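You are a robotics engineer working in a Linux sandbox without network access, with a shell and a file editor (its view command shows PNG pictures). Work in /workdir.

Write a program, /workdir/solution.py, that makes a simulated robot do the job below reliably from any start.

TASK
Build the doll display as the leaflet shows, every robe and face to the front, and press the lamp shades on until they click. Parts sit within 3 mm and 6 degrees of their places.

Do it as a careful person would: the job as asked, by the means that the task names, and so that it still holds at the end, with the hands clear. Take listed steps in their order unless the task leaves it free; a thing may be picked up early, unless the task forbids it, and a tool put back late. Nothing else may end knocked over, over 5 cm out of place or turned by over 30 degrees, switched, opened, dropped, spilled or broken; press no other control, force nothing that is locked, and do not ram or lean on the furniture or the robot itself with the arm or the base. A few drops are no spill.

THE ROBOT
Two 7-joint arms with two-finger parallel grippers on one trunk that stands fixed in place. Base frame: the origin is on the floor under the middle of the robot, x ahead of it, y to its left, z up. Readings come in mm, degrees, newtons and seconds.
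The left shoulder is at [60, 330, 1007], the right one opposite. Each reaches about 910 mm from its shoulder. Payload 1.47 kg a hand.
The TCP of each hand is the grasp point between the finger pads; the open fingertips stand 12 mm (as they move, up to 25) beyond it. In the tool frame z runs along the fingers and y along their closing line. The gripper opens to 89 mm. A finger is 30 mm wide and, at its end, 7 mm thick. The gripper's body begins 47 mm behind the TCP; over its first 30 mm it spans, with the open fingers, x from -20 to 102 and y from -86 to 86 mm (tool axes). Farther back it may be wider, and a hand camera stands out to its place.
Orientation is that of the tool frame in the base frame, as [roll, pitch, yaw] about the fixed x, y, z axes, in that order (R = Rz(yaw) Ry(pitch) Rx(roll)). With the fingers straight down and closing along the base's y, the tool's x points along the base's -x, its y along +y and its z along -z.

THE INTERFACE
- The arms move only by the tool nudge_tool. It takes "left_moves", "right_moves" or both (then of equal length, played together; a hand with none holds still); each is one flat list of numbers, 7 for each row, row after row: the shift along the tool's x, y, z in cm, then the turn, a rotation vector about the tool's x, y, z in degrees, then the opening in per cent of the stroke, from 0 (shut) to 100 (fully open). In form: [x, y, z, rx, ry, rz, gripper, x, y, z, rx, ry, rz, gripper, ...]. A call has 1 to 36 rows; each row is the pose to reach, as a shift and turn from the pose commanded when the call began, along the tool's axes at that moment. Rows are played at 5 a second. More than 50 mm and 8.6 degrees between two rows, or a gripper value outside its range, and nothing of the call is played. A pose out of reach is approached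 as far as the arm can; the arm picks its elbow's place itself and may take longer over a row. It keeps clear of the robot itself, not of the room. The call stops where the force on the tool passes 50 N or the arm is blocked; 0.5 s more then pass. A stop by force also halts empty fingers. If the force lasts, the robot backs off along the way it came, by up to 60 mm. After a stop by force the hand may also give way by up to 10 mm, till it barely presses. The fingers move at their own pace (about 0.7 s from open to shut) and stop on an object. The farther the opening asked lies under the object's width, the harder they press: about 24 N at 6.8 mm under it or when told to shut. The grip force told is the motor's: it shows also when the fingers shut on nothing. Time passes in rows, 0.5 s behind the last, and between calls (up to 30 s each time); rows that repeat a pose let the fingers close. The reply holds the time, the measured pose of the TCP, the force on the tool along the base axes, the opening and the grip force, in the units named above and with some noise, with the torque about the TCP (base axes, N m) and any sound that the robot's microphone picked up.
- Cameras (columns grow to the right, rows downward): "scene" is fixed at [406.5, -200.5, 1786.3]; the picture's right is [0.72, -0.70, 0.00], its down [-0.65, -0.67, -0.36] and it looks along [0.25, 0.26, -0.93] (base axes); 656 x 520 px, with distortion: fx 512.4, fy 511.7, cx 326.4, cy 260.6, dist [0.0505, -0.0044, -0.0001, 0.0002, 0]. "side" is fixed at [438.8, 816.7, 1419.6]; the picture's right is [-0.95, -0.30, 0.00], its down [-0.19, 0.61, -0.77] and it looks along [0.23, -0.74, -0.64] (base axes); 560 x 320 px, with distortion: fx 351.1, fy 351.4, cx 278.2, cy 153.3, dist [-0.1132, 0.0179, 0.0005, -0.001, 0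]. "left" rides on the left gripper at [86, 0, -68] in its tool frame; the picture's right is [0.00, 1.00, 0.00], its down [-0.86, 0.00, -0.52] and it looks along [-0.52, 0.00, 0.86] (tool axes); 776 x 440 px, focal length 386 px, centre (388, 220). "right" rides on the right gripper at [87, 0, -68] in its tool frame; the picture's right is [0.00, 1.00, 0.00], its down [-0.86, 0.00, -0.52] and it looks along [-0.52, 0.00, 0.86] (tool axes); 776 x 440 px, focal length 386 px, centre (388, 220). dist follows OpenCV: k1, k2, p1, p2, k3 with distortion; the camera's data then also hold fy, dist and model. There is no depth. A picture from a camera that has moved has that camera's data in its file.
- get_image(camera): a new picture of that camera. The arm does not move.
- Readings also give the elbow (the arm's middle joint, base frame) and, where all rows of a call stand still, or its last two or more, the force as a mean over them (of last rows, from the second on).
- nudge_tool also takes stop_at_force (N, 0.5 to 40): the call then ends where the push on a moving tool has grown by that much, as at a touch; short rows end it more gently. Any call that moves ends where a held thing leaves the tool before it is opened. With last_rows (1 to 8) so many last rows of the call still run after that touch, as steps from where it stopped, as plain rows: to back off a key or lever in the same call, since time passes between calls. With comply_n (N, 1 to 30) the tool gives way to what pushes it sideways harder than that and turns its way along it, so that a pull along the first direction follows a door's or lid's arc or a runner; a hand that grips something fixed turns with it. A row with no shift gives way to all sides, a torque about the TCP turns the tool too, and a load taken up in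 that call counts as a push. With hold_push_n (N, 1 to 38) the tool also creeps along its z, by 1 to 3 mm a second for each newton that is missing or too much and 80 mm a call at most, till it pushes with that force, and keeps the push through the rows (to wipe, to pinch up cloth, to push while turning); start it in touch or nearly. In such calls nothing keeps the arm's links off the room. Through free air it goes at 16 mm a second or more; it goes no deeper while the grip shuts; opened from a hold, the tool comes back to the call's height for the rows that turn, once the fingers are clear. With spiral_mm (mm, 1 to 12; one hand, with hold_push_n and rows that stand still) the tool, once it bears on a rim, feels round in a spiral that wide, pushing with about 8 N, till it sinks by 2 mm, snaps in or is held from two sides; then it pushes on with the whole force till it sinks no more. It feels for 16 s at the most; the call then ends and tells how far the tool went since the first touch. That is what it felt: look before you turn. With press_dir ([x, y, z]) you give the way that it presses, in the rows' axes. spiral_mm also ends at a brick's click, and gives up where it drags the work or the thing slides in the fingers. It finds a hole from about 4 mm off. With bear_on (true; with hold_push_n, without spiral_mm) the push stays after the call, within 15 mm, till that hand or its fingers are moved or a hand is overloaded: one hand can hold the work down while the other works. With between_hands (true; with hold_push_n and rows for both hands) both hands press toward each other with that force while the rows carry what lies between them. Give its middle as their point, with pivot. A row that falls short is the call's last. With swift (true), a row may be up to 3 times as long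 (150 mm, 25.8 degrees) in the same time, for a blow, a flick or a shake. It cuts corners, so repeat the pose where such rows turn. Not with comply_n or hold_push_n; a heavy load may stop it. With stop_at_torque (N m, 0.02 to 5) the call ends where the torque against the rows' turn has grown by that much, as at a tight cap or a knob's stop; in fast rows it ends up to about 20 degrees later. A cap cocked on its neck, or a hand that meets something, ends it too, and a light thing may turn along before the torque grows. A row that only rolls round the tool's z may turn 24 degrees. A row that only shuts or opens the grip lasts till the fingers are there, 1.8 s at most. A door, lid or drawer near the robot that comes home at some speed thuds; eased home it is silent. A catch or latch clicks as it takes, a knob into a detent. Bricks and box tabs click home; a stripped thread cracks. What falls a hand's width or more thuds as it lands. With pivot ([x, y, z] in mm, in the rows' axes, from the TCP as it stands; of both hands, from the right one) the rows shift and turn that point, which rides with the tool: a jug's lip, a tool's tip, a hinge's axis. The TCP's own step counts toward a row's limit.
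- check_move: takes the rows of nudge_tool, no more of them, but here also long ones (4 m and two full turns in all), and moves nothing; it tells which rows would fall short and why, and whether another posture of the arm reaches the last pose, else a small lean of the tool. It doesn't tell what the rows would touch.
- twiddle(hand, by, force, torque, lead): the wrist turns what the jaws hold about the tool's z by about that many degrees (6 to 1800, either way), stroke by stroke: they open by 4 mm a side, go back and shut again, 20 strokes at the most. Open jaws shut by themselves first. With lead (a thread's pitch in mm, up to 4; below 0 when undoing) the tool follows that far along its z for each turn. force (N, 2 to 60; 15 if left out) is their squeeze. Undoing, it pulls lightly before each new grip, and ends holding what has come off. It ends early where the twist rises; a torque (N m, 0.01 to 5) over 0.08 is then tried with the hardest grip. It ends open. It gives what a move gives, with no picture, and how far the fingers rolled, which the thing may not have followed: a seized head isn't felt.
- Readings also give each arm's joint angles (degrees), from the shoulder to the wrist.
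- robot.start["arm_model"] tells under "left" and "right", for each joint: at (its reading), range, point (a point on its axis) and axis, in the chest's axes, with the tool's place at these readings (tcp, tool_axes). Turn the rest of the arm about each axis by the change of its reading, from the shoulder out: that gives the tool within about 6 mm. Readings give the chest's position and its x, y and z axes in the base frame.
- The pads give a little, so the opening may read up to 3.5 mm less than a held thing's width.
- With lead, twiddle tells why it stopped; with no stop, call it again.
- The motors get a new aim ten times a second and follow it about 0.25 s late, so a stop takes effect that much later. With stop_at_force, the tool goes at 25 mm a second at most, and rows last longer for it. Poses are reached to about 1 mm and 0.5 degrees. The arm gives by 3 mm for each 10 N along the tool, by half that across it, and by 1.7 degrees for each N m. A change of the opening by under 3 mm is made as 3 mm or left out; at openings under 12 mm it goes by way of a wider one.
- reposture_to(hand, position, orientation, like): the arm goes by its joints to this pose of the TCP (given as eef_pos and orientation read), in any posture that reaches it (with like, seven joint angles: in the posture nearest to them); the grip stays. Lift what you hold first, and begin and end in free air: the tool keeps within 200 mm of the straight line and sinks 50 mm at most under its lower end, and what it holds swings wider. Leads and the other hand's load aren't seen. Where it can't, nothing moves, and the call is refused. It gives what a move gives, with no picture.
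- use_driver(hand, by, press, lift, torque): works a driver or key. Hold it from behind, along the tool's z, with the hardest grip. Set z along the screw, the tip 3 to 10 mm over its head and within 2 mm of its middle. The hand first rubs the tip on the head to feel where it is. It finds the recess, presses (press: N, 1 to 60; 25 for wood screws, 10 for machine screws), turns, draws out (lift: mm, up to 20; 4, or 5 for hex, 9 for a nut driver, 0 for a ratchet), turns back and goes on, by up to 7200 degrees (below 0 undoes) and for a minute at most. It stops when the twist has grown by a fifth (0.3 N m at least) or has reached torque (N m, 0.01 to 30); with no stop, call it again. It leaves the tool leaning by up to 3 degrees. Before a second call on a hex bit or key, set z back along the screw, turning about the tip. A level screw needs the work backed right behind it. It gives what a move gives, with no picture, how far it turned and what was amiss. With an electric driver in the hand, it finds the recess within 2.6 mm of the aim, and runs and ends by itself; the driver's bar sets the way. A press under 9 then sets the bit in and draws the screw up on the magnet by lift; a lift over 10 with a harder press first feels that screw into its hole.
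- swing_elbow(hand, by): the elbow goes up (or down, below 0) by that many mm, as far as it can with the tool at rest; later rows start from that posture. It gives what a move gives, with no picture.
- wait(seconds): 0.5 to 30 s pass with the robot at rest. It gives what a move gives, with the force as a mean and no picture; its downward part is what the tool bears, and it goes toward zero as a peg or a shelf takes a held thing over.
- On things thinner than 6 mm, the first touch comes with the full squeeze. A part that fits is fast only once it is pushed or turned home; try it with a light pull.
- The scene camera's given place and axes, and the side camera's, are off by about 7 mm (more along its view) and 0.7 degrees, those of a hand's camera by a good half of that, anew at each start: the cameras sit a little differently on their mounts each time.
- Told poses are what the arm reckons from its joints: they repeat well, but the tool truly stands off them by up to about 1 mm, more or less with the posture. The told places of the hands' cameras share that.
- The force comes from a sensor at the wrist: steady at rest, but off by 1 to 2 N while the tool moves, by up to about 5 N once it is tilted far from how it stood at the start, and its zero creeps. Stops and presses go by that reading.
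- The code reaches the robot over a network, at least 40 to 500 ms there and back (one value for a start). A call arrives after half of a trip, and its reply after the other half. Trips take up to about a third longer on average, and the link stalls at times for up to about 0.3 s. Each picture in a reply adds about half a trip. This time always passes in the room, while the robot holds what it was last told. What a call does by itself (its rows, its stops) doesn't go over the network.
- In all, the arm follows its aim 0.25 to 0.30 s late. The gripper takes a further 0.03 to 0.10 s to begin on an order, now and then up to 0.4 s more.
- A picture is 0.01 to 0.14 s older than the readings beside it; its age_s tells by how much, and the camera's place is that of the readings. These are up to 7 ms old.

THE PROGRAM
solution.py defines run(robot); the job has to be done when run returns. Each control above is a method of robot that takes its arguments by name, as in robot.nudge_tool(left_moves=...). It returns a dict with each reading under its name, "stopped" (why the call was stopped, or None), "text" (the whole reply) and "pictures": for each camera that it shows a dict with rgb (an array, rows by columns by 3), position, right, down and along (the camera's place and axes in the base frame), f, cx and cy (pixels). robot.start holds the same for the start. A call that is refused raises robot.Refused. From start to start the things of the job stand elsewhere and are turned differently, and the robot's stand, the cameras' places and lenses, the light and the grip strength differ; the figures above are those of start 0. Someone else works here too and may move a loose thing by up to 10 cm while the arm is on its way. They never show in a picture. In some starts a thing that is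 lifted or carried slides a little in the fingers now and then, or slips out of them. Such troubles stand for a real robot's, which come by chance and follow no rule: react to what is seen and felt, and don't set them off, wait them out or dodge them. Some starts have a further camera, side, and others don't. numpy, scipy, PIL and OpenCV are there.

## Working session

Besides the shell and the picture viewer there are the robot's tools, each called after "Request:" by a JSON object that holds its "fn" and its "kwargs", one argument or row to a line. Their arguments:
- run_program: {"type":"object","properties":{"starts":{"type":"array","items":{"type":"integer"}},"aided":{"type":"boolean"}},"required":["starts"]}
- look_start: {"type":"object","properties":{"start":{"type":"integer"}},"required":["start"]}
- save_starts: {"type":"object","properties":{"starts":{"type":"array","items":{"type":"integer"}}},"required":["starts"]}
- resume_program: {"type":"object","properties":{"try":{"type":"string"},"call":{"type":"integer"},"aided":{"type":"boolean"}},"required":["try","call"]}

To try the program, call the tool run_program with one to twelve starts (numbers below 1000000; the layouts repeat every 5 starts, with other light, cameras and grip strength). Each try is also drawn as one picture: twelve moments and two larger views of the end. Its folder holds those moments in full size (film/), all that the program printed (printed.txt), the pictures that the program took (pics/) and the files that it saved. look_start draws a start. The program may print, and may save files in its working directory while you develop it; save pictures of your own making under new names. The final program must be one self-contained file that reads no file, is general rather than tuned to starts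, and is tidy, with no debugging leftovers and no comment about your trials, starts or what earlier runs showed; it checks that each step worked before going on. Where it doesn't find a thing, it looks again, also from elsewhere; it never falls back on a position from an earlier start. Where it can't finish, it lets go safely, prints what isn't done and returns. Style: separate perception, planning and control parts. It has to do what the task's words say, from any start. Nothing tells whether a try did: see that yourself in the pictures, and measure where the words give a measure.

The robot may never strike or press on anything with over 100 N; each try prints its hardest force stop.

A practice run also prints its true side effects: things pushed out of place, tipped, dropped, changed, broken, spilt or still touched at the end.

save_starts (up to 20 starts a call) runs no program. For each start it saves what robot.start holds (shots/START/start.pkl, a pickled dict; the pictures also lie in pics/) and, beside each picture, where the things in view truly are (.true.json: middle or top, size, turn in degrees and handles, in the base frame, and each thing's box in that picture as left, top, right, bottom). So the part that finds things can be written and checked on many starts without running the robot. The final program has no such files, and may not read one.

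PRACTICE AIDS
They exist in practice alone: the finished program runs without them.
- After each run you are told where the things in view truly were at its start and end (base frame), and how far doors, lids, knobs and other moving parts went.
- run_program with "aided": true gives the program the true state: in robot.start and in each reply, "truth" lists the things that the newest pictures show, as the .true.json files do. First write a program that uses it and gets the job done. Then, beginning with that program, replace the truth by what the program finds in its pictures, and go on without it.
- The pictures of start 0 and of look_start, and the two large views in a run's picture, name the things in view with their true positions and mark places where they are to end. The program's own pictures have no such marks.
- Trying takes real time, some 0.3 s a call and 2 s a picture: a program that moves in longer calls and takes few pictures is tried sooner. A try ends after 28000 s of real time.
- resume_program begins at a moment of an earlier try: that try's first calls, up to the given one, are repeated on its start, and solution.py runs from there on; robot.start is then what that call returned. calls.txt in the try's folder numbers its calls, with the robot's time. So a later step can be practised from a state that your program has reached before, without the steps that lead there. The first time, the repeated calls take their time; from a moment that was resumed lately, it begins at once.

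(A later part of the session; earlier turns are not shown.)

View /workdir/runs/039_start66/film.png

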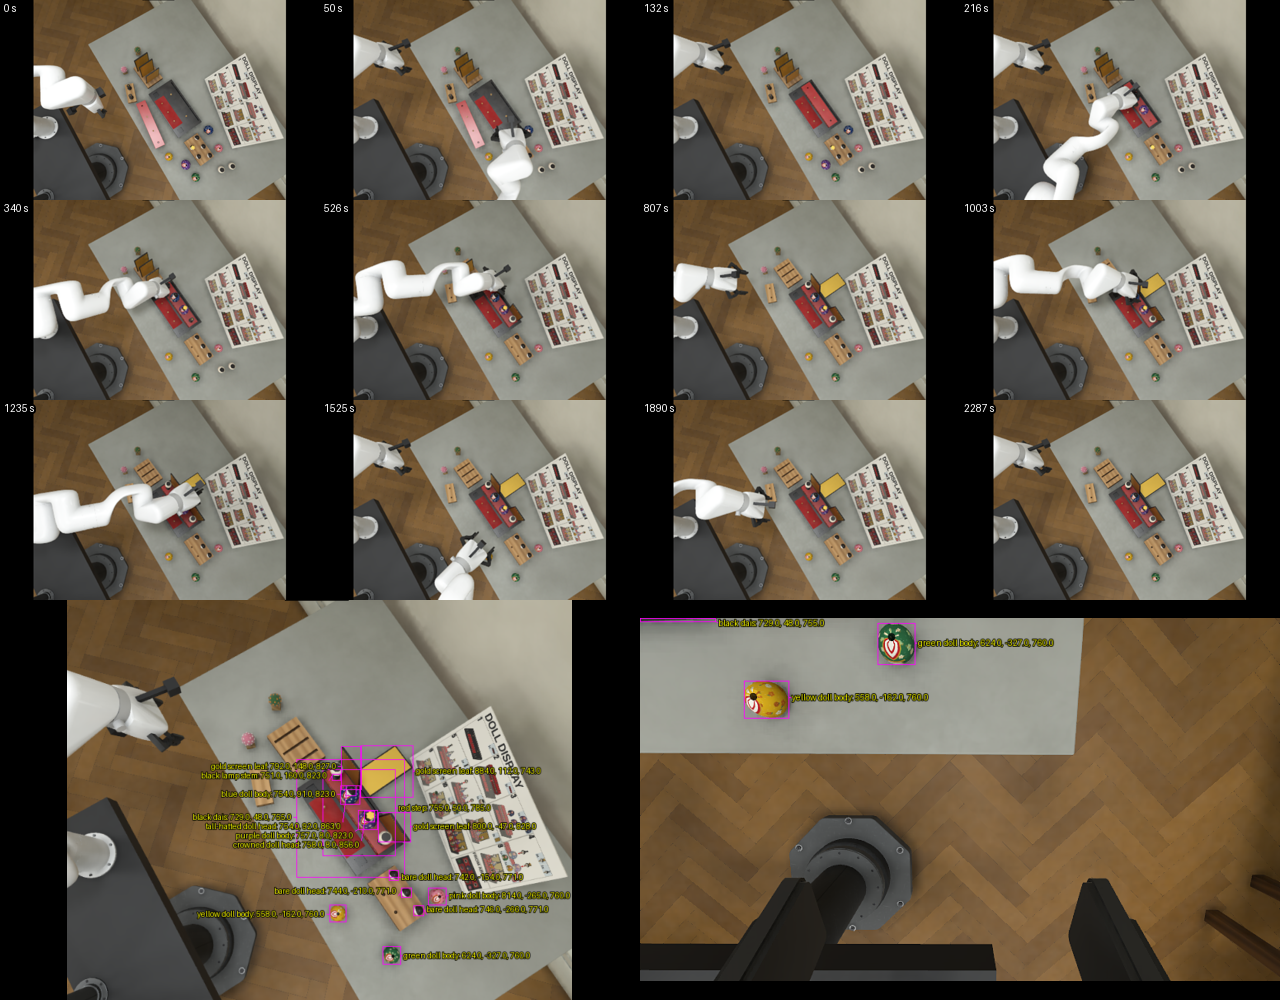

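```bash
cd /workdir && cat src/5_plan.py
```

```text
# ------------------------------------------------------------------------------------------------ planning

CRUISE = TABLE + 250  # a hand at this height is clear of all things


class Chain:
    """Kinematics of one arm, from the model that the robot tells."""
    REACH = 644
    EASE = np.array([0.15, 0.15, 0.7, 0.0, 1.0, 0.1, 0.25])
    SEED = np.radians([0, 20, 0, 110, 0, 30, 0])
    # The wrist and the forearm as balls, whose centres lie so far along the sixth and the fifth joint's axes.
    BALLS = np.array([(-15, 0), (25, 0), (62, 0), (65, 45), (68, 90), (58, 130), (35, 170), (12, 205), (0, 240)])

    def __init__(self, start, hand):
        model = start['arm_model'][hand]
        chest, axes = np.array(start['chest position']), np.array(start['chest axes']).T
        self.at = np.radians(model['at'])
        self.points = np.array(model['point']) @ axes.T + chest
        self.axes = unit(np.array(model['axis']) @ axes.T)
        self.tool = Pose(axes @ np.array(model['tcp']) + chest,
                         Rotation.from_matrix(axes @ np.array(model['tool_axes']).T).as_matrix())
        self.low, self.high = np.radians(model['range']).T
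        self.low[3] = np.radians(28)
        self.cross = [np.cross(np.eye(3), axis) for axis in self.axes]

    def forward(self, q):
        """The tool's pose, and each joint's point and axis, at joint angles q (radians)."""
        R, t, points, axes = np.eye(3), np.zeros(3), [], []
        for point, axis, cross, angle in zip(self.points, self.axes, self.cross, q - self.at):
            points.append(R @ point + t)
            axes.append(R @ axis)
            turn = np.eye(3) + np.sin(angle) * cross + (1 - np.cos(angle)) * cross @ cross
            R, t = R @ turn, R @ (point - turn @ point) + t
        return Pose(t, R) @ self.tool, np.array(points), np.array(axes)

    def bulk(self, q):
        """Points on the wrist and the forearm, in the tool frame."""
        tool, points, axes = self.forward(q)
        centres = points[5] + self.BALLS @ [axes[5], axes[4] * np.sign(axes[4] @ (points[3] - points[5]))]
        return tool.inverse()(centres[:, None] + 45 * FACINGS).reshape(-1, 3)

    def linearise(self, q, goal):
        """By how much the tool misses a goal (a degree counts as 5 mm), and how the joints move it."""
        tool, points, axes = self.forward(q)
        return np.r_[goal.p - tool.p, 5 * tool.turn_to(goal)], np.r_[np.cross(axes, tool.p - points).T, np.degrees(5) * axes.T]

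    def agility(self, q):
        """How readily the tool moves in its most sluggish direction, in mm for a radian."""
        return np.linalg.svd(self.linearise(q, self.tool)[1], compute_uv=False)[-1]

    def strain(self, q):
        """Residuals that grow with an awkward posture, and their slopes."""
        margin = np.radians([25, 20, 25, 14, 25, 20, 25])
        over = np.maximum(q - self.high + margin, 0) + np.minimum(q - self.low - margin, 0)
        return np.r_[self.EASE * q, 6 * over], np.r_[np.diag(self.EASE), np.diag(6. * (over != 0))]

    def stretch(self, p, R):
        """The least distance from the shoulder to the wrist that tool poses allow."""
        x, y, z = np.einsum('...ji,...j->i...', R, self.points[0] - p)
        return np.hypot(np.hypot(x, y) - 76, z + 247)

    def solve(self, goal):
        """The least awkward posture for a tool pose, or None."""
        if self.stretch(goal.p, goal.R) > self.REACH:
            return None
        q = self.SEED
        for _ in range(50):
            miss, slopes = self.linearise(q, goal)
            strain, bend = self.strain(q)
            damping = (0.3 + 2 * np.linalg.norm(miss)) * np.eye(7)
            step = np.linalg.solve(slopes.T @ slopes + bend.T @ bend + damping, slopes.T @ miss - bend.T @ strain)
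            size = np.abs(step).max()
            q = np.clip(q + step * min(1, 0.25 / size), self.low, self.high)
            if size < 2e-3:
                break
        return q if np.linalg.norm(miss) < 1 else None

    def follow(self, q, goal):
        """The posture in which the arm arrives when rows lead its tool straight to a goal; None if it doesn't."""
        if q is None:
            return None
        start = self.forward(q)[0]
        steps = int(np.linalg.norm(self.linearise(q, goal)[0]) / 20) + 2
        for share in np.minimum(np.arange(1, steps + 3) / steps, 1):
            miss, slopes = self.linearise(q, start.toward(goal, share))
            q = q + slopes.T @ np.linalg.solve(slopes @ slopes.T + 4 * np.eye(6), miss)
            if np.any(q < self.low) or np.any(q > self.high - 0.1):
                return None
        return q if np.linalg.norm(miss) < 1 else None


def grips_for(kind, bites, tilts):
    """The tool's poses in a thing's frame, at spin zero."""
    return [Pose((-near, 0, height), leaning(0, tilt)) @ Pose((corner * (inset - 15), 0, inset + 1 - fingertip(kind.jaws.shut)))
            for height, near, corner, inset in bites for tilt in tilts]


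def pinches(shape, pose):
    """Tool poses at which the pads meet a shape from opposite sides in any way, each with its width and what speaks against it.

    The shape's two sides are mapped in cells of 2 mm. The pads must meet much the same width whether they are a little off or not.
    """
    def covered(sides, half, lag):
        return np.maximum.accumulate(maximum_filter1d(sides, 2 * half + 1, axis=-2), axis=-1)[..., ::2, lag:lag + sides.shape[-1] - 2]

    skin = pose(np.concatenate([points for solid in shape.solids for points in (solid.points, solid.surface(shape.radius / 20)[0])]))
    for R in leaning(*np.mgrid[-180:180:10, 0:61:20].reshape(2, -1)):
        local, middle = skin @ R, pose(shape.centre) @ R
        corner = local.min(0) - (14, 0, 0)
        x, _, z = ((local - corner) // 2).astype(int).T
        sides = np.full((2, x.max() + 8, z.max() + 4), -9999.)
        np.maximum.at(sides, ([[0], [1]], x, z), np.outer((1, -1), local[:, 1]))
        inner, outer, chord = covered(sides, 6, 0), covered(sides, 8, 2), covered(maximum_filter(sides[0], 5) + sides[1], 6, 0)
        doubt = outer.sum(0) - np.minimum(inner.sum(0), chord)
        for i, k in np.argwhere((doubt < 2.5) & (np.minimum(inner.sum(0), chord) > 7) & (chord < OPEN - 7)):
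            width = inner[:, i, k].sum()
            at = np.array([corner[0] + 4 * i + 1, inner[0, i, k] - width / 2, corner[2] + 2 * k + 5 - fingertip(width)])
            if R[2] @ at + fingertip(width) * R[2, 2] - 13 * abs(R[2, 0]) > TABLE:
                yield Pose(R @ at, R), width, doubt[i, k] + width / 30 + abs(at[0] - middle[0]) / 12


def pointing(point, R):
    """The tool's pose at which the lower corner of the shut fingers lies at a point."""
    tips = hand_cloud(0, False)
    return Pose(point - R @ (tips[np.argmin(tips @ R[2])] * (1, 0, 1)), R)


@dataclass
class Transfer:
    """How a thing is gripped at its start (the tool's pose is in the thing's frame), where it is let go, and how far it then sinks."""
    arm: object
    posture: np.ndarray
    jaws: Jaws
    start: Pose
    grip: Pose
    base: object
    local: Pose
    sink: float = 0

    @property
    def target(self):
        return located(self.base, self.local)

    def taking(self, pose):
        """The tool's pose for the grip when the thing turns out to be a little off its start. The hand doesn't roll with it."""
        hub = self.grip(12 * UP) * UP
        return (self.start @ self.grip).turned(self.start.turn_to(pose) * UP, self.start(hub)).shifted(pose(hub) - self.start(hub))


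class Planner:
    """Chooses grips, resting places and ways through the air."""
    ROOM_MERIT = np.array([-np.inf, 0, 3, 5, 6, 6.5])

    def __init__(self, scene, arms):
        self.scene, self.arms = scene, arms

    def rate(self, kind, jaws, pose, grips, terrain, spins=SPINS):
        """How well each arm could hold a thing at a pose, by arm, spin and grip."""
        spins = pose.R @ rotation('xyz', 0, 0, np.arange(spins) * 360 / spins)
        R = spins[:, None] @ np.array([grip.R for grip in grips])
        p = pose.p + np.array([grip.p for grip in grips]) @ spins.transpose(0, 2, 1)
        stretch = np.array([arm.chain.stretch(p, R) for arm in self.arms])
        tilt, heading = np.degrees(np.arcsin(R[..., 2, 0].clip(-1, 1))), np.arctan2(R[..., 0, 1], -R[..., 1, 1])
        merit = -np.abs(tilt - kind.tilt) / 8 - heading ** 2 / 2 - np.maximum(stretch - 590, 0) / 15 - 40 * R[..., 2, 1] ** 2
        merit[(stretch > Chain.REACH - 4) | (np.abs(R[..., 2, 1]) > 0.45) | (R[..., 2, 2] > 0.1) | (tilt < -36)] = -np.inf
        usable = np.isfinite(merit).any(0)
        cloud = np.r_[hand_cloud(jaws.open), hand_cloud(jaws.shut, False)]
        if usable.any():
            clouds = cloud @ R[usable].transpose(0, 2, 1).astype(np.float32) + p[usable, None].astype(np.float32)
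            merit[:, usable] += self.ROOM_MERIT[terrain.room(clouds)]
        return merit

    def posture(self, chain, start, end, terrain):
        """The posture at one tool pose from which the arm gets on best to another, with a cost; (inf, None) without any."""
        def clear(*postures):
            return all(q is not None and terrain.admits(pose(chain.bulk(q))) for q, pose in zip(postures, (start, end)))

        first, last = chain.solve(start), chain.solve(end)
        if not clear(first, last):
            return np.inf, None
        options = [(6, first)]
        for pair in (first, chain.follow(first, end)), (chain.follow(last, start), last):
            if clear(*pair):
                options.append((max(0, 65 - min(map(chain.agility, pair))) / 8, pair[0]))
        return min(options, key=lambda option: option[0])

    def free_spots(self, thing, R, terrain):
        """Poses for a thing, turned by R, at places on the table with room round them; the handiest first."""
        start, shape = thing.source, thing.shape
        points, normals, _ = shape.spots
        footprint = np.r_[points, points + 25 * normals] @ R.T * (1, 1, 0) + 12.5 * UP
        middle, foot = R @ shape.centre * (1, 1, 0), (shape.points @ R[2]).min() * UP
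        spots = [np.array([x, y, TABLE]) for x in range(560, 760, 30) for y in range(-420, 520, 30)]
        spots = [spot for spot in spots if terrain.lift(spot - middle + footprint) < 0]
        spots.sort(key=lambda spot: np.hypot(2 * (spot[0] - 580), spot[1] - (thing.home.p[1] + start.p[1]) / 2))
        return [Pose(spot - middle - foot, R) for spot in spots]

    def destinations(self, thing, terrain):
        """Groups of places for a thing, as (base, pose, cost of each turn about its axis), the better groups first.

        Where the fingers have no room at its home, it may be let go part of the way in; a leaf between two others then leans
        forward. Failing that, it goes to where it can be gripped anew: upright or, at last, lying so that it can be stood up.
        """
        turns, kind, home = np.abs(wrap(np.arange(SPINS), SPINS)), thing.kind, thing.home
        right = np.where(np.arange(SPINS) % (SPINS // kind.symmetry) == 0, 0, np.inf)
        yield [(thing.support, home, right)]
        if kind is LEAF:
            yield [(thing.support, home @ Pose((0.3, 0, 7), rotation('xyz', 0, -lean, 0)), right + lean) for lean in (3, 4, 5)]
        else:
            yield [(thing.support, home.shifted(height * UP), right + 2 * height) for height in (2, kind.entry / 2)]
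        places = [] if kind.keyed else [(thing.support, home, 0.5 * turns)]
        if thing.holder:
            places += [(thing.holder, Pose.upright(hole.p, hole.yaw if kind.keyed else home.yaw), right if kind.keyed else 0.5 * turns)
                       for hole in self.scene.free_holes(thing)]
        else:
            places += [(None, spot, 0.5 * turns) for spot in self.free_spots(thing, home.R, terrain)[:9:3]]
        yield places
        grips, (every, first, _) = grips_for(kind, kind.flanks, range(50, 95, 5)), kind.sides
        onward = np.max([self.rate(kind, kind.jaws, pose, grips, terrain)[:, first::every].max(1) for _, pose, _ in places],
                        axis=0, initial=-np.inf)
        for lean in kind.repose, thing.source.tilt:
            spots = [spot for heading in range(0, 360, 60) for spot in self.free_spots(thing, rotation('ZY', heading, lean), terrain)[:24:6]]
            merits = [np.max(self.rate(kind, kind.jaws, spot, grips, terrain)[:, first::every].max(1) + onward, initial=-99) for spot in spots]
            yield [(None, spots[k], np.full(SPINS, -merits[k])) for k in np.argsort(merits)[-8:]]

    def holds(self, thing, terrain):
        """Sets of grips by which a thing may be taken, the usual ones first: jaws, grips, and merits by arm, spin and grip."""
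        kind, pose, first_spin = thing.kind, thing.pose, np.where(np.arange(SPINS) == 0, 0, -np.inf)[:, None]
        if thing.held:
            yield thing.base.jaws, [thing.local.inverse()], np.array([first_spin - (0 if arm is thing.base else np.inf) for arm in self.arms])
            return
        bites, tilts = (kind.bites, range(-45, 70, 5)) if pose.tilt < 30 else (kind.flanks, range(-180, 180, 5))
        grips, (every, first, cost) = grips_for(kind, bites, tilts), kind.sides
        merit = self.rate(kind, kind.jaws, pose, grips, terrain) - 2.5 * np.repeat(np.arange(len(bites)), len(tilts))
        merit[:, np.arange(SPINS) % every != first] -= cost
        usable = np.flatnonzero(np.isfinite(merit).any((0, 1)))
        yield kind.jaws, [grips[k] for k in usable], merit[..., usable]
        itself, groups, sets = Terrain([(thing.shape, pose)]), defaultdict(list), []
        for tool, width, cost in pinches(thing.shape, pose) if thing.base is None else ():
            groups[Jaws(2 * round(width / 2), 2 * round(width / 2) + 7)].append((pose.inverse() @ tool, cost))
        for jaws, group in groups.items():
            grips, costs = zip(*group)
            merit = self.rate(kind, jaws, pose, grips, terrain, 1) - costs
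            best = [k for k in np.argsort(-merit.max((0, 1)))[:60] if itself.room((pose @ grips[k])(hand_cloud(jaws.open)))][:12]
            sets.append((jaws, [grips[k] for k in best], merit[..., best] + first_spin))
        yield from sorted(sets, key=lambda entry: -entry[2].max(initial=-np.inf))[:4]

    def transfer(self, thing):
        """The best way to bring a thing home or, where that can't be done in one go, nearer to it; None if there is none."""
        terrain = Terrain(self.scene.bodies(thing, bearing=False))
        options = (self.match(thing, *hold, places, terrain) for hold in self.holds(thing, terrain) if np.isfinite(hold[2]).any()
                   for places in self.destinations(thing, terrain) if places)
        return next(filter(None, options), None)

    def match(self, thing, jaws, grips, take, places, terrain):
        """The best transfer by one of the grips to one of the places, or None."""
        gives = [self.rate(thing.kind, jaws, pose, grips, terrain) for _, pose, _ in places]
        merit = np.array([[take + np.roll(give, -turn, axis=1) - cost for turn, cost in enumerate(costs)]
                          for give, (_, _, costs) in zip(gives, places)])
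        best, found = -np.inf, None
        for index in np.argsort(-merit, axis=None)[:40]:
            if merit.flat[index] <= best:
                break
            place, turn, arm, spin, grip = np.unravel_index(index, merit.shape)
            (base, pose, _), arm = places[place], self.arms[arm]
            grip = Pose.upright((0, 0, 0), spin * 360 / SPINS) @ grips[grip]
            target = pose @ Pose.upright((0, 0, 0), turn * 360 / SPINS)
            cost, posture = self.posture(arm.chain, (target if thing.held else thing.pose) @ grip, target @ grip, terrain)
            if merit.flat[index] - cost > best:
                best, sink = merit.flat[index] - cost, target.p[2] - thing.home.p[2] if base is thing.support else 0
                found = Transfer(arm, posture, jaws, thing.pose, grip, base, base.pose.inverse() @ target if base else target, sink)
        return found

    def touch(self, point):
        """An arm, its posture and the tool's pose at which the shut fingers touch a point of the display."""
        terrain, tool = Terrain(self.scene.bodies()), pointing(point, leaning(self.scene.dais.pose.yaw, 45))
        options = [(arm, *self.posture(arm.chain, tool.shifted(30 * UP), tool, terrain)) for arm in self.arms]
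        arm, _, posture = min(options, key=lambda option: option[1] + np.linalg.norm(option[0].pose.p - point) / 100)
        return arm, posture, tool

    def routes(self, arm, goal):
        """Ways over the things to a tool pose, or to as near above it as is clear; low and short ways first."""
        held = self.scene.held_by(arm)
        terrain, cloud = Terrain(self.scene.bodies()), hand_cloud(round(arm.width))
        if held:
            cloud = np.concatenate([cloud] + [pose(points) for shape, pose in self.scene.load(held, held.local)
                                              for points in (shape.points[::3], shape.spots[0])])
        start, arrival, routes = arm.pose, arm.chain.follow(arm.joints, goal), []
        clouds = [np.r_[cloud, arm.chain.bulk(q)] for q in np.linspace(arm.joints, arm.joints if arrival is None else arrival, 9)]
        detours = [(x, y) for x in (580, 650) for y in range(-250, 450, 130)] if held else []
        for via in [(start.p[:2] + goal.p[:2]) / 2] + detours:
            corners = np.array([start.p[:2], via, goal.p[:2]])
            along = np.r_[0, np.cumsum(np.linalg.norm(np.diff(corners, axis=0), axis=1) + 1e-3)]
            shares = np.linspace(0, 1, 2 + int(max(along[-1] / 22, np.linalg.norm(start.turn_to(goal)) / 5)))
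            poses = [start.toward(goal, share) for share in shares]
            for pose, share in zip(poses, shares):
                pose.p[:2] = [np.interp(share * along[-1], along, coordinate) for coordinate in corners.T]
            z = maximum_filter1d([pose.p[2] + terrain.lift(pose(clouds[round(8 * share)])) for pose, share in zip(poses, shares)], 3)
            z[0], z[-1] = max(z[0], start.p[2]), max(z[-1], goal.p[2])
            z = np.maximum(np.minimum(np.maximum.accumulate(z), np.maximum.accumulate(z[::-1])[::-1]), np.linspace(z[0], z[-1], len(z)))
            routes.append((z.mean() + 0.15 * along[-1], [Pose((*pose.p[:2], height), pose.R) for pose, height in zip(poses, z)]))
        return [route for _, route in sorted(routes, key=lambda entry: entry[0])[:3]]

    def aloft(self, arm, pose, spare=15):
        """A tool pose over the given one that is clear of everything and leaves some of the reach to spare."""
        held = self.scene.held_by(arm)
        pose = Pose((*pose.p[:2], max(pose.p[2], CRUISE + (held.shape.height if held else 0))), pose.R)
        for _ in range(30):
            if arm.chain.stretch(pose.p, pose.R) > Chain.REACH - spare:
                pose = pose.shifted(10 * unit((arm.chain.points[0] - pose.p) * (1, 1, 0)))
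        return pose
```

```bash
cd /workdir && cat src/2_kit.py; ls runs/039_start66 runs/039_start66/film
```

```text
# ------------------------------------------------------------------------------------------------ the kit

TABLE = 740.
OPEN = 88.8     # the fingers' widest opening
SPINS = 40      # steps in which a turn about a thing's axis is planned
UPRIGHT = 1.3   # the greatest lean that counts as none


def peg(radius, z, at, tone=unit([0, 1, 0.3])):
    return lathe([(radius, z), (radius, z + 8), (radius - 0.9, z + 11)], 'wood', tone, at, 16)


def dais_shape():
    size = (-80, 80), (-150, 150), (1, 19.6)
    solids = [box(*size, 'black', None), box((-76, -12), (-95, 95), (19, 20.1), 'red', None)]
    solids += [peg(3.85, 19.7, (-46, y)) for y in (-60, 0, 60)] + [peg(4.9, 20, (26, y), LIGHT) for y in (-75, 75)]
    marks = lacquered(*size, DARK) + [frame((-76, -12), (-95, 95), 20.1, RED)]
    marks += [frame((64.9, 71.1), (y - 43.2, y + 43.2), 19.6, DARK) for y in (-90, 0, 90)]
    marks += [frame((-59.45, -32.55), (y - 13.45, y + 13.45), 19.6, ANY) for y in (-122, 122)]
    return Shape(solids, marks)


def step_shape():
    size = (-27.8, 27.8), (-134.8, 134.8), (0.5, 39.8)
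    return Shape([box(*size, 'red', None)] + [peg(3.7, 39.8, (0, y)) for y in (-42, 42)],
                 lacquered(*size, RED) + [Mark(ring(4.5, 39.8, (0, y), 16), UP, DARK) for y in (-110, 110)])


def bore(radius):
    """The mouth of the hole in a thing's underside."""
    return Mark(ring(radius, 0, count=20)[::-1], -UP, DARK)


def body_shape(paint, radius, height, top, collar, sash):
    """A dome with holes. collar gives the latitude and the spread of the robe's V-shaped edges, sash where its apron ends."""
    waist, rise = height / 4, 0.75 * height
    profile = [(0.92 * radius, 0), (0.97 * radius, 0.04 * height), (0.992 * radius, 0.12 * height)]
    profile += arc(radius, waist, 1.025 * rise, 0, int(np.degrees(np.arccos(4.2 / radius))))
    marks = [motif(radius, waist, rise, [(0, low), (wide, 70), (wide - 4.5, 77)], side * unit([0, 1, 1]))
             for (low, wide), side in zip(collar, (1, -1, 1))]
    hem, belt = np.degrees([10.6 / radius, 8.55 / radius])
    marks += [motif(radius, waist, rise, [(0, -18), (hem, -18), (belt, sash), (0, sash)], unit([0, 0.5, 1])), bore(4.15)]

    def white(points):
        longitude = np.degrees(np.abs(np.arctan2(points[:, 1], -points[:, 0])))
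        latitude = np.degrees(np.arcsin(np.clip((points[:, 2] - waist) / rise, -1, 1)))
        low, wide = collar[0]
        return (longitude < wide * np.minimum(1, (latitude - low) / (70 - low))) | ((longitude < belt) & (latitude > -18) & (latitude < sash))

    return Shape([lathe(profile, paint)], marks + [Mark(ring(4.15, top, count=20), UP, DARK)], white)


def head_shape(headgear, marks):
    hairline = [(0, -70), (45, -58), (70, -32), (75.6, -10), (72.1, 6), (62, 24), (40, 40.8), (20, 47), (0, 49.5)]

    def white(points):
        radius = np.hypot(points[:, 0], points[:, 1])
        longitude, latitude = np.degrees([np.arctan2(points[:, 1], -points[:, 0]), np.arctan2(points[:, 2] - 27, radius)])
        return (np.hypot(longitude / 74, (latitude + 11) / 59.5) < 1) & (radius > 4.5)

    return Shape([lathe(arc(12.6, 27, 12.6), 'black'), lathe([(2.6, 0), (4, 3), (4, 16)], 'wood', count=16), *headgear],
                 [motif(12.6, 27, 12.6, hairline, LIGHT), *marks], white)


def bare_head_shape():
    return head_shape([lathe(arc(4.7, 42, 4.7), 'black', DARK, count=16)], [Mark(ring(4.25, 44.5, count=20), UP, LIGHT)])


def hatted_head_shape():
    return head_shape([lathe([(8, 38), (4.06, 47)], 'black', DARK, count=20), box((5.4, 7), (-3.15, 3.15), (41, 62.4), 'black', DARK)],
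                      [Mark(ring(4.06, 47, count=24), UP, LIGHT), frame((5.4, 7), (-3.15, 3.15), 62.4, LIGHT)])


def crowned_head_shape():
    star = ring(1, 49.9, count=24)
    star[:, :2] *= np.resize([11.75, 10.25, 8.8, 10.25], 25)[:, None]
    return head_shape([lathe([(5, 39), (11.4, 49.9)], 'gold', None, count=6)], [Mark(star, UP, unit([1, 0.8, 0]))])


def stem_shape():
    return Shape([lathe([(2.8, 0), (4.2, 3), (4.2, 13)], 'wood', count=16),
                  lathe([(11.85, 13), (11.85, 15.9), (5.5, 19)], 'black', DARK),
                  lathe([(5.5, 19), (5.5, 55)], 'black', count=24),
                  lathe([(5.5, 55), (9.87, 61.4), (9.87, 62.9)], 'black'),
                  lathe([(3.1, 62.9), (3.1, 69), (2.1, 72.8)], 'gold', None, count=16)], [Mark(ring(2.1, 72.8, count=16), UP, LIGHT)])


def shade_shape():
    profile = [(9.6, 0), (14, 4), (15.8, 8), (17.1, 12), (17.4, 16.5), (17.45, 21), (16.3, 25), (13.6, 29.5), (12.6, 33)]
    stripe = [Mark(ring(17.42, z), ring(1, 0), side * unit([0.3, 1, 0.8]), 0.35) for z, side in ((16.4, -1), (19.6, 1))]
    return Shape([lathe(profile, 'white'), lathe([(11.45, 33), (11.45, 35.2)], 'black')], stripe + [bore(3.3)])


def leaf_shape():
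    panel = [(-39.2, 3.2), (39.2, 3.2), (39.2, 150.6), (-39.2, 150.6), (-39.2, 3.2)]
    marks = [Mark([(2.94 * side, y, z) for y, z in panel[::side]], [side, 0, 0], unit([1, 0.6, -0.6]), 0.03) for side in (-1, 1)]
    return Shape([box((-2.6, 2.6), (-42.5, 42.5), (0, 154.5), 'gold')], marks + [frame((-2.4, 2.4), (-42.1, 42.1), 155, ANY)])


def tree_shape(paint, tone):
    """A pot and a crown, on which the blossoms or fruits lie in a golden spiral."""
    turns = rotation('ZY', 107 - 137.5 * np.arange(20), np.degrees(np.arccos(0.91 - 0.0435 * np.arange(20))))
    marks = [Mark(turn[:, 2] * [19.9, 19.9, 22.1] + 46 * UP + ring(2.2, 0, count=10) @ turn.T, turn[:, 2], unit(tone))
             for turn in turns]
    return Shape([box((-13, 13), (-13, 13), (0, 21.3), 'wood'), lathe([(2.5, 21.3), (2.5, 34)], 'black', count=12),
                  lathe([(2.5, 31), (16.7, 38.2)] + arc(18.45, 46.2, 22.45, 0), paint)], marks, roughness=0.8)


def block_shape(x, y, height):
    return Shape([box((-x, x), (-y, y), (0, height), 'wood')], [frame((-x, x), (-y, y), height, LIGHT)])


@dataclass(frozen=True)
class Jaws:
    """The fingers' opening when they are shut on a thing, and when they come to it or leave it."""
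    shut: float
    open: float


@dataclass(frozen=True, eq=False)
class Kind:
    """What is known of a sort of thing."""
    shape: Shape
    symmetry: int = 1          # so many turns about its axis serve alike
    jaws: Jaws = None          # for its usual grips
    bites: tuple = ()          # best first: height, offset toward the hand, pad's corner (1: the camera's), distance from its edges
    flanks: tuple = ()         # the same for when it has fallen over
    sides: tuple = (1, 0, 0)   # every nth of the hand's spins suits its sides, from which on, and what any other costs
    tilt: float = 45           # the hand's lean that shows it best
    entry: float = 0           # how far it slides into or onto its seat
    weight: float = 0.4        # newtons, at the most
    keyed: bool = False        # whether its seat takes it only when turned right
    play: float = 0            # how far it may tip forward or back where it stands
    repose: float = 88         # its lean when it lies on the table
    holes: tuple = ()          # of a holder: where things stand in it


def body_kind(paint, large):
    if large:
        shape, bites = body_shape(paint, 25.9, 47, 46.35, [(35.9, 49.5), (47.6, 31.5), (53, 22.6)], 7.4), ((11.75, 0, -1, 6.7),)
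        return Kind(shape, 1, Jaws(50.5, 61), bites, bites, entry=11)
    shape, bites = body_shape(paint, 21.9, 40, 39, [(29.8, 57), (43.1, 36.5), (49.8, 26.2)], 4.2), ((10, 0, -1, 5.5),)
    return Kind(shape, 1, Jaws(43, 53), bites, bites, entry=11)


def head_kind(shape):
    return Kind(shape, 1, Jaws(24.5, 35), ((27, 0, -1, 6),), ((27, 0, -1, 6), (27, 0, -1, 4), (27, 0, 0, 4)), (5, 0, 4), entry=15, repose=70)


def tree_kind(paint, tone):
    return Kind(tree_shape(paint, tone), 4, Jaws(37.2, 51), ((46, 0, -1, 12),), ((46, 0, -1, 8), (46, 0, 0, 7)), tilt=40, entry=6, keyed=True)


BARE_HEAD = head_kind(bare_head_shape())
STEP = Kind(step_shape(), 2, Jaws(56, 67), ((24, 0, -1, 12), (24, 22, -1, 12)), ((24, 0, 0, 8),), (20, 10, np.inf),
            entry=11, weight=3, keyed=True)
STEM = Kind(stem_shape(), SPINS, Jaws(12, 33), ((40, 0, 1, 5),), ((36, 0, 0, 5), (36, 0, 0, 3.5)), tilt=28, entry=13)
SHADE = Kind(shade_shape(), SPINS, Jaws(34.4, 44), ((18.5, 0, -1, 10),), ((18.5, 0, -1, 7), (18.5, 0, 0, 6)), entry=9.5)
LEAF = Kind(leaf_shape(), 2, Jaws(85.5, OPEN), ((143, 0, -1, 7), (147, 0, -1, 5), (149, 0, -1, 4)),
            ((143, 0, 1, 1), (135, 0, 0, 1.2), (105, 0, 1, 1), (70, 0, 0, 1.2), (20, 0, 0, 1.2)), (20, 0, np.inf), 30, 14, keyed=True, play=4)

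# The things that parts stand on or in; they stay where they are. A holder's holes come in the order in which it is packed.
FIXTURES = {
    'dais': Kind(dais_shape()),
    'rack': Kind(block_shape(52.5, 68.6, 22), holes=tuple(
        Pose((0, y, 6), rotation('xyz', 0, lean, 90)) for y, lean in ((-38.6, -3), (51.1, 3), (6.1, 3)))),
    'head block': Kind(block_shape(45, 75, 24), holes=tuple(
        Pose((x, y, 8.4)) for x, y in ((-26, -28), (-26, 28), (26, 56), (26, 0), (26, -56)))),
    'stem block': Kind(block_shape(25, 55, 22), holes=(Pose((0, -28, 9)), Pose((0, 28, 9)))),
}

# The leaflet's steps in their order: the part, its kind, its holder, what it goes on, and where.
LEAFLET = [
    ('step', STEP, None, 'dais', (26, 0, 20)),
    ('blue body', body_kind('blue', True), None, 'step', (0, 42, 40)),
    ('purple body', body_kind('purple', True), None, 'step', (0, -42, 40)),
    ('hatted head', head_kind(hatted_head_shape()), 'head block', 'blue body', (0, 0, 31)),
    ('crowned head', head_kind(crowned_head_shape()), 'head block', 'purple body', (0, 0, 31)),
    ('right stem', STEM, 'stem block', 'step', (0, -110, 27)),
    ('left stem', STEM, 'stem block', 'step', (0, 110, 27)),
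    ('left shade', SHADE, None, 'left stem', (0, 0, 63)),
    ('right shade', SHADE, None, 'right stem', (0, 0, 63)),
    ('right leaf', LEAF, 'rack', 'dais', (68, -90, 6)),
    ('left leaf', LEAF, 'rack', 'dais', (68, 90, 6)),
    ('middle leaf', LEAF, 'rack', 'dais', (68, 0, 6)),
    ('pink body', body_kind('pink', False), None, 'dais', (-46, 60, 20)),
    ('yellow body', body_kind('yellow', False), None, 'dais', (-46, 0, 20)),
    ('green body', body_kind('green', False), None, 'dais', (-46, -60, 20)),
    ('left bare head', BARE_HEAD, 'head block', 'pink body', (0, 0, 24)),
    ('middle bare head', BARE_HEAD, 'head block', 'yellow body', (0, 0, 24)),
    ('right bare head', BARE_HEAD, 'head block', 'green body', (0, 0, 24)),
    ('green tree', tree_kind('green', (1, 0, -0.3)), None, 'dais', (-46, 122, 14)),
    ('pink tree', tree_kind('pink', (0, 1, 0.7)), None, 'dais', (-46, -122, 14)),
]


# ------------------------------------------------------------------------------------------------ the hand

def fingertip(width):
    """How far beyond the TCP the fingers end at an opening."""
    return np.sqrt(55 ** 2 - (width / 2 - 8.93) ** 2) - 29.76


def slab(half, y, root, end, round_off):
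    """A layer of a finger, with rounded corners at its end."""
    corner = [(half - round_off * (1 - np.cos(a)), end - round_off * (1 - np.sin(a))) for a in np.radians([0, 30, 60, 90])]
    return Solid([(side * x, face, z) for x, z in corner + [(half, root)] for side in (-1, 1) for face in y], 'black', DARK)


@lru_cache(200)
def fingers_shape(width):
    """Both fingers in the tool frame: pad, plate, bar and knuckle."""
    tip, solids = fingertip(width), []
    for side in (-1, 1):
        def layer(inner, outer):
            return side * (width / 2 + inner), side * (width / 2 + outer)
        solids += [slab(14.7, layer(0, 1.8), tip - 40, tip - 0.9, 2.8), slab(15.85, layer(1.8, 6.9), tip - 38, tip, 3.2),
                   slab(7.7, layer(6.9, 13.9), tip - 40, tip - 8.5, 4), box((-19, 19), layer(2, 24), (tip - 56, tip - 35), 'black', None)]
    return Shape(solids)


@lru_cache(200)
def hand_cloud(width, whole=True):
    """Points all over the whole hand, or only its fingers, in the tool frame."""
    def tapered(*levels):
        return Solid([(i * x, j * y, z) for x, y, z in levels for i in (-1, 1) for j in (-1, 1)])
    fingers = fingers_shape(width).solids
    bulk = [tapered((20, width / 2 + 25, fingertip(width) - 45), (22, width / 2 + 44, -62), (22, width / 2 + 44, -76)),
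            tapered((23, 54, -45), (40, 46, -150)), box((-56, -30), (-18, 18), (-119, -79)),
            box((20, 109), (-17, 17), (-100, -63)), lathe([(44, -150), (44, -280)], count=12)] if whole else []
    return np.concatenate([solid.points for solid in fingers + bulk] + [solid.surface(6)[0] for solid in fingers]
                          + [solid.surface(14)[0] for solid in bulk]).astype(np.float32)


def leaning(heading, tilt):
    """The hand's rotation with its fingers tilted from straight down toward a heading, the camera on the upper side."""
    return rotation('ZY', heading, -np.asarray(tilt)) @ np.diag([1., -1, -1])
runs/039_start66:
calls.txt
film
film.png
pics
printed.txt
solution.py

runs/039_start66/film:
00_0s.png
01_50s.png
02_132s.png
03_216s.png
04_340s.png
05_526s.png
06_807s.png
07_1003s.png
08_1235s.png
09_1525s.png
10_1890s.png
11_2287s.png
```

```bash
cd /workdir && grep -n "left the tool" runs/039_start66/calls.txt | cut -c1-200; sed -n '1,3p' runs/039_start66/calls.txt | cut -c1-200; ls runs/039_start66/pics | wc -l; cat dev/dbg.py
```

```text
1 3.7 s reposture_to
2 7.3 s reposture_to
3 8.1 s nudge_tool
714


# ======================= dev hooks =======================
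import pickle, time, traceback, sys, os
np.set_printoptions(precision=1,suppress=True,linewidth=200)
_LOG=open('log.txt','w',buffering=1); _T0=time.time(); _ST=dict(n=0,t=0,calls=0,truth=None)
def log(*a): print('[%4d %4.0f c%d]'%(time.time()-_T0,_ST['t'],_ST['calls']),*a,file=_LOG)
_print=print
def print(*a,**k):
    _print(*a,**k)
    if 'file' not in k: log('PRINT',*a)
def ht(R): return '(%d,%d)'%(round(np.degrees(np.arctan2(R[0,1],-R[1,1]))),round(np.degrees(np.arcsin(R[2,0]))))
def eul(R): return Rotation.from_matrix(R).as_euler('xyz',degrees=True)
class Spy:
    def __init__(s,r): s.r=r; s.start=r.start; s.Refused=r.Refused
    def __getattr__(s,n):
        def f(**k):
            _ST['calls']+=1
            try: r=getattr(s.r,n)(**k)
            except s.Refused as e: log('REFUSED',n,str(e)[:150]); raise
            _ST['t']=r.get('time',_ST['t'])
            if n=='get_image': _ST['truth']=r.get('truth')
            o={a:b for a,b in k.items() if not a.endswith('moves')}
            if n=='check_move' and 'every row is in reach' not in r['text']: log('   check:',r['text'][:300].replace('\n',' | '))
            if n=='reposture_to' and _ST['b'].scene.held_by(_ST['b'].arms[k['hand']=='right']): log('   SWING WITH LOAD')
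            if n=='reposture_to' and VERBOSE: log('   repo',np.array(r[k['hand']+'_eef_pos']),np.array(k['like']).astype(int),np.array(r[k['hand']+'_joint angles']).astype(int))
            if n=='nudge_tool':
                h='left' if 'left_moves' in k else 'right'
                extra=[l.replace('the force on the tool changed by as much as was asked','FORCE').replace('; the commanded pose is now the measured one','') for l in r['text'].split('\n') if not l.startswith(('left_','right_','time','chest','truth')) and 'joints allow' not in l]
                if 'press_dir' in o: o.pop('press_dir')
                if 'hold_push_n' in o or o.get('stop_at_force',0) not in (0,3,15) or r['stopped'] or VERBOSE: log('   nudge',h[0],len(k[h+'_moves'])//7,o,np.array(r[h+'_eef_pos']),'F',np.array(r[h+'_contact_force']),np.array(r[h+'_joint angles']).astype(int) if VERBOSE else '','w%.1f'%r[h+'_width'],' | '.join(extra)[:330])
                elif any('heard' in l for l in extra): log('   sound',extra)
            return r
        return f
VERBOSE=False
def _wrap(cls,name,after):
    old=getattr(cls,name)
    def new(*a,**k):
        r=old(*a,**k); after(r,*a,**k); return r
    setattr(cls,name,new)
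def _looked(v,arm):
    _ST['n']+=1; v.n=_ST['n']; v.picture['n']=v.n
    sc=_ST['b'].scene
    st={n:(t.pose.p,t.pose.R,getattr(t.base,'name',getattr(t.base,'hand',None))) for n,t in sc.things.items() if t.known}
    pickle.dump(dict(pic=v.picture,tool=(v.tool.p,v.tool.R),mount=(arm.mount.p,arm.mount.R),w=v.width,hand=arm.hand,state=st,truth=_ST['truth']),open('v%03d.pkl'%v.n,'wb'))
    log('  look',v.n,arm.hand[0],arm.pose.p,ht(arm.pose.R),'w%.1f'%arm.width,'ag%d'%arm.chain.agility(arm.joints))
_wrap(Arm,'look',_looked)
def _true(thing,pose):
    T=_ST['truth']
    if isinstance(T,dict): T=T.get('things')
    if not T: return ''
    key={'hatted':'hatted','crowned':'crowned'}.get(thing.name.split()[0],thing.name.split()[-1])
    c=pose(thing.shape.centre); L=[t for t in T if key in t['name']]
    if not L: return ''
    t=min(L,key=lambda t:np.linalg.norm(np.array(t['centre'])-c))
    if np.linalg.norm(np.array(t['centre'])-c)>25: return ''
    return 'TRUE d%s foot %g yaw %g tilt %g'%(np.array(t['centre'][:2])-c[:2],t['foot_top_z'][0],wrap(t['yaw']+90),t['tilt'])
_acc=Scene.accept
def _accept(s,thing,fit,*a):
    before=thing.pose; r=_acc(s,thing,fit,*a); d=before.inverse()@fit.pose
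    ns=[v.picture.get('n') for _,v in fit.sights]
    log('  fit',thing.name,'held' if thing.held else '',ns,'OK' if r else 'FAIL','%.2f/%d'%(fit.score,fit.count),'d',fit.pose.p-before.p,eul(d.R),'at',fit.pose.p,eul(fit.pose.R),_true(thing,fit.pose))
    pickle.dump((thing.name,ns,fit.pose.p,fit.pose.R,fit.score),_FITS); _FITS.flush()
    return r
_FITS=open('fits.pkl','wb')
Scene.accept=_accept
_wrap(Scene,'find',lambda r,s,t,v:log('  find',t.name,r,*((t.pose.p,eul(t.pose.R)) if r else ())))
_wrap(Planner,'transfer',lambda r,s,t,*a:(t.held and r and r.base is t.support and not r.sink>1) or log('  plan',t.name,*((r.arm.hand,ht((t.pose@r.grip).R),ht((r.target@r.grip).R),getattr(r.base,'name',None),r.target.p,round(r.target.yaw,1),'grip',r.grip.p,eul(r.grip.R),'PINCH %s'%r.jaws if r.jaws!=t.kind.jaws else '') if r else ['NONE'])))
_wrap(Builder,'pick',lambda r,s,t,tr:log('  lifted',t.base.force))
_wrap(Builder,'withdraw',lambda r,s,a,t,*x,**k:log('  PLACED',t.name,'seated',t.seated,'turn %.1f'%t.turn))
_wrap(Arm,'set_fingers',lambda r,a,o:log('   fingers',o,'w%.1f'%a.width,a.pose.p,'F',a.force))
_wrap(Builder,'calibrate',lambda r,s,a:(pickle.dump((a.mount.p,a.mount.R),open('mount_%s.pkl'%a.hand,'wb')),log('  mount',a.mount.p,eul(a.mount.R))))
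_ins=Builder.insert
def _insert(s,arm,thing,goal,sink):
    log('  insert',thing.name,'goal',goal.p)
    try: return _ins(s,arm,thing,goal,sink)
    finally: log('  inserted, tool-goal',arm.pose.p-goal.p,'F',arm.force)
Builder.insert=_insert
_fp=Builder.advance
def _advance(s,thing):
    log('=====',thing.name,s.attempts[thing]); _save(s); return _fp(s,thing)
Builder.advance=_advance
_np=Builder.next_part
def _next(s):
    if not ONLY: return _np(s)
    return next((t for t in s.scene.parts if any(o in t.name for o in ONLY) and not t.done and not (t.entered and s.attempts[t]>=9)),None)
Builder.next_part=_next
_insp=Builder.inspect
def _inspect(s):
    log('===== inspect'); _save(s); return _insp(s)
Builder.inspect=_inspect
ONLY=[]; RESUME=None; LIMIT=2
class Enough(Exception): pass
_rec=Builder.recover
def _recover(s,*a,**k):
    _ST['rec']=_ST.get('rec',0)+1
    if _ST['rec']>LIMIT: raise Enough()
    _save(s); return _rec(s,*a,**k)
Builder.recover=_recover
def _save(b):
    S=dict(things={n:(getattr(t.base,'name',getattr(t.base,'hand',None)),t.local and (t.local.p,t.local.R),{k:v for k,v in vars(t).items() if isinstance(v,(bool,int,np.bool_))}) for n,t in b.scene.things.items()},
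           origins={n:(getattr(t.origin[0],'name',None),t.origin[1].p,t.origin[1].R) for n,t in b.scene.things.items() if t.origin},
           jaws=[a.jaws and (a.jaws.shut,a.jaws.open) for a in b.arms],missed={n:t.missed for n,t in b.scene.things.items()},arms=[((a.mount.p,a.mount.R),a.opening) for a in b.arms],start=_ST['start'])
    pickle.dump(S,open('state_c%d.pkl'%_ST['calls'],'wb'))
def _load(spy):
    import glob
    global RESUME
    if isinstance(RESUME,list): RESUME=min(RESUME,key=lambda r:abs(float(open('/workdir/runs/%s/calls.txt'%r[0]).read().split('\n')[r[1]-1].split()[1])-spy.start['time']))
    S=pickle.load(open(glob.glob('/workdir/runs/%s*/state_c%d.pkl'%RESUME)[0],'rb')); now=spy.start; spy.start=_ST['start']=S['start']
    b=Builder(spy); _ST['calls']=RESUME[1]; now=spy.r.wait(seconds=.5); _ST['calls']+=1
    for a,(m,o) in zip(b.arms,S['arms']):
        a.note(now); a.mount=Pose(*m); a.opening=o; pickle.dump(m,open('mount_%s.pkl'%a.hand,'wb'))
    for n,(base,loc,v) in S['things'].items():
        t=b.scene.things[n]; t.base={**b.scene.things,'left':b.arms[0],'right':b.arms[1]}.get(base); t.local=loc and Pose(*loc); vars(t).update(v)
    for n,(base,p,R) in S.get('origins',{}).items(): b.scene.things[n].origin=b.scene.things.get(base),Pose(p,R)
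    for n,m in S.get('missed',{}).items(): b.scene.things[n].missed=m
    for a,j in zip(b.arms,S.get('jaws',[None]*2)): a.jaws=Jaws(*j) if j else (b.scene.held_by(a) or b.scene.parts[0]).kind.jaws
    b.begin=lambda:None
    return b
MAIN=lambda b:b.build()
# practice drops: the fingers are opened on the way
DROP=0; DROPS='.'; _DR=dict(rng=None,done=set(),skip=set())
_gl=Builder.glide
def _glide(s,arm,goal):
    import re
    t=s.scene.held_by(arm)
    if DROP and t and t.name not in _DR['done'] and np.linalg.norm(goal.p[:2]-arm.pose.p[:2])>45:
        _DR['done'].add(t.name); rng=_DR['rng']=_DR['rng'] or np.random.default_rng(int(1e3*abs(np.sum(_ST['start']['left_eef_pos'])+np.sum(_ST['start']['pictures']['left']['position'])))+SEED)
        route=next(filter(arm.can_follow,s.planner.routes(arm,goal)),None)
        if route and rng.uniform()<DROP and re.search(DROPS,t.name):
            k=1+int(rng.uniform()*(len(route)-1)); rows=arm.rows(route[:k+2])[arm.hand+'_moves']
            if k+2>35: rows=arm.rows(route[:k+2][1::2])[arm.hand+'_moves']
            for j in (1,2,3):
                if len(rows)>=7*j+7: rows[-7*(j-1)-1]=min(100,100*(arm.width+14)/OPEN)
            rows[-1]=min(100,100*(arm.width+14)/OPEN)
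            try: arm.note(arm.robot.nudge_tool(**{arm.hand+'_moves':rows}))
            except arm.robot.Refused: return _gl(s,arm,goal)
            log('  DROP',t.name,'at',t.pose.p); arm.move(rest=3); _ST['rec']=-LIMIT*0; raise Trouble('dropped')
    return _gl(s,arm,goal)
Builder.glide=_glide; SEED=0
0 and _wrap(Planner,'shove',lambda r,s,t:log('  SHOVE',*((r[0].hand,r[2].p,r[3].p-r[2].p,ht(r[2].R)) if r else ['NONE'])))
def drops(b):
    b.begin()
    for t in b.scene.parts:
        if ONLY and not any(o in t.name for o in ONLY): continue
        if t.support is not b.scene.dais and not t.support.done: continue
        _ST['rec']=0; stuck=0
        try:
            while not t.done and b.attempts[t]<10 and stuck<2:
                b.attempts[t]+=1
                try: b.advance(t)
                except Trouble as e:
                    print(t.name,':',e); stuck+=('no grip' in str(e))*2
                    if stuck<2: b.recover()
        except Enough: pass
        if not t.done: print('FAILED',t.name)
        elif b.attempts[t]>1: log('  RECOVERED',t.name,b.attempts[t])
    for a in b.arms: b.park(a)
def run(robot):
    _ST['start']=robot.start
    b=_ST['b']=_load(Spy(robot)) if RESUME else Builder(Spy(robot))
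    try: MAIN(b)
    except Enough: print('ENOUGH')
    except Exception: print(traceback.format_exc()[-900:])
    log('END')
```

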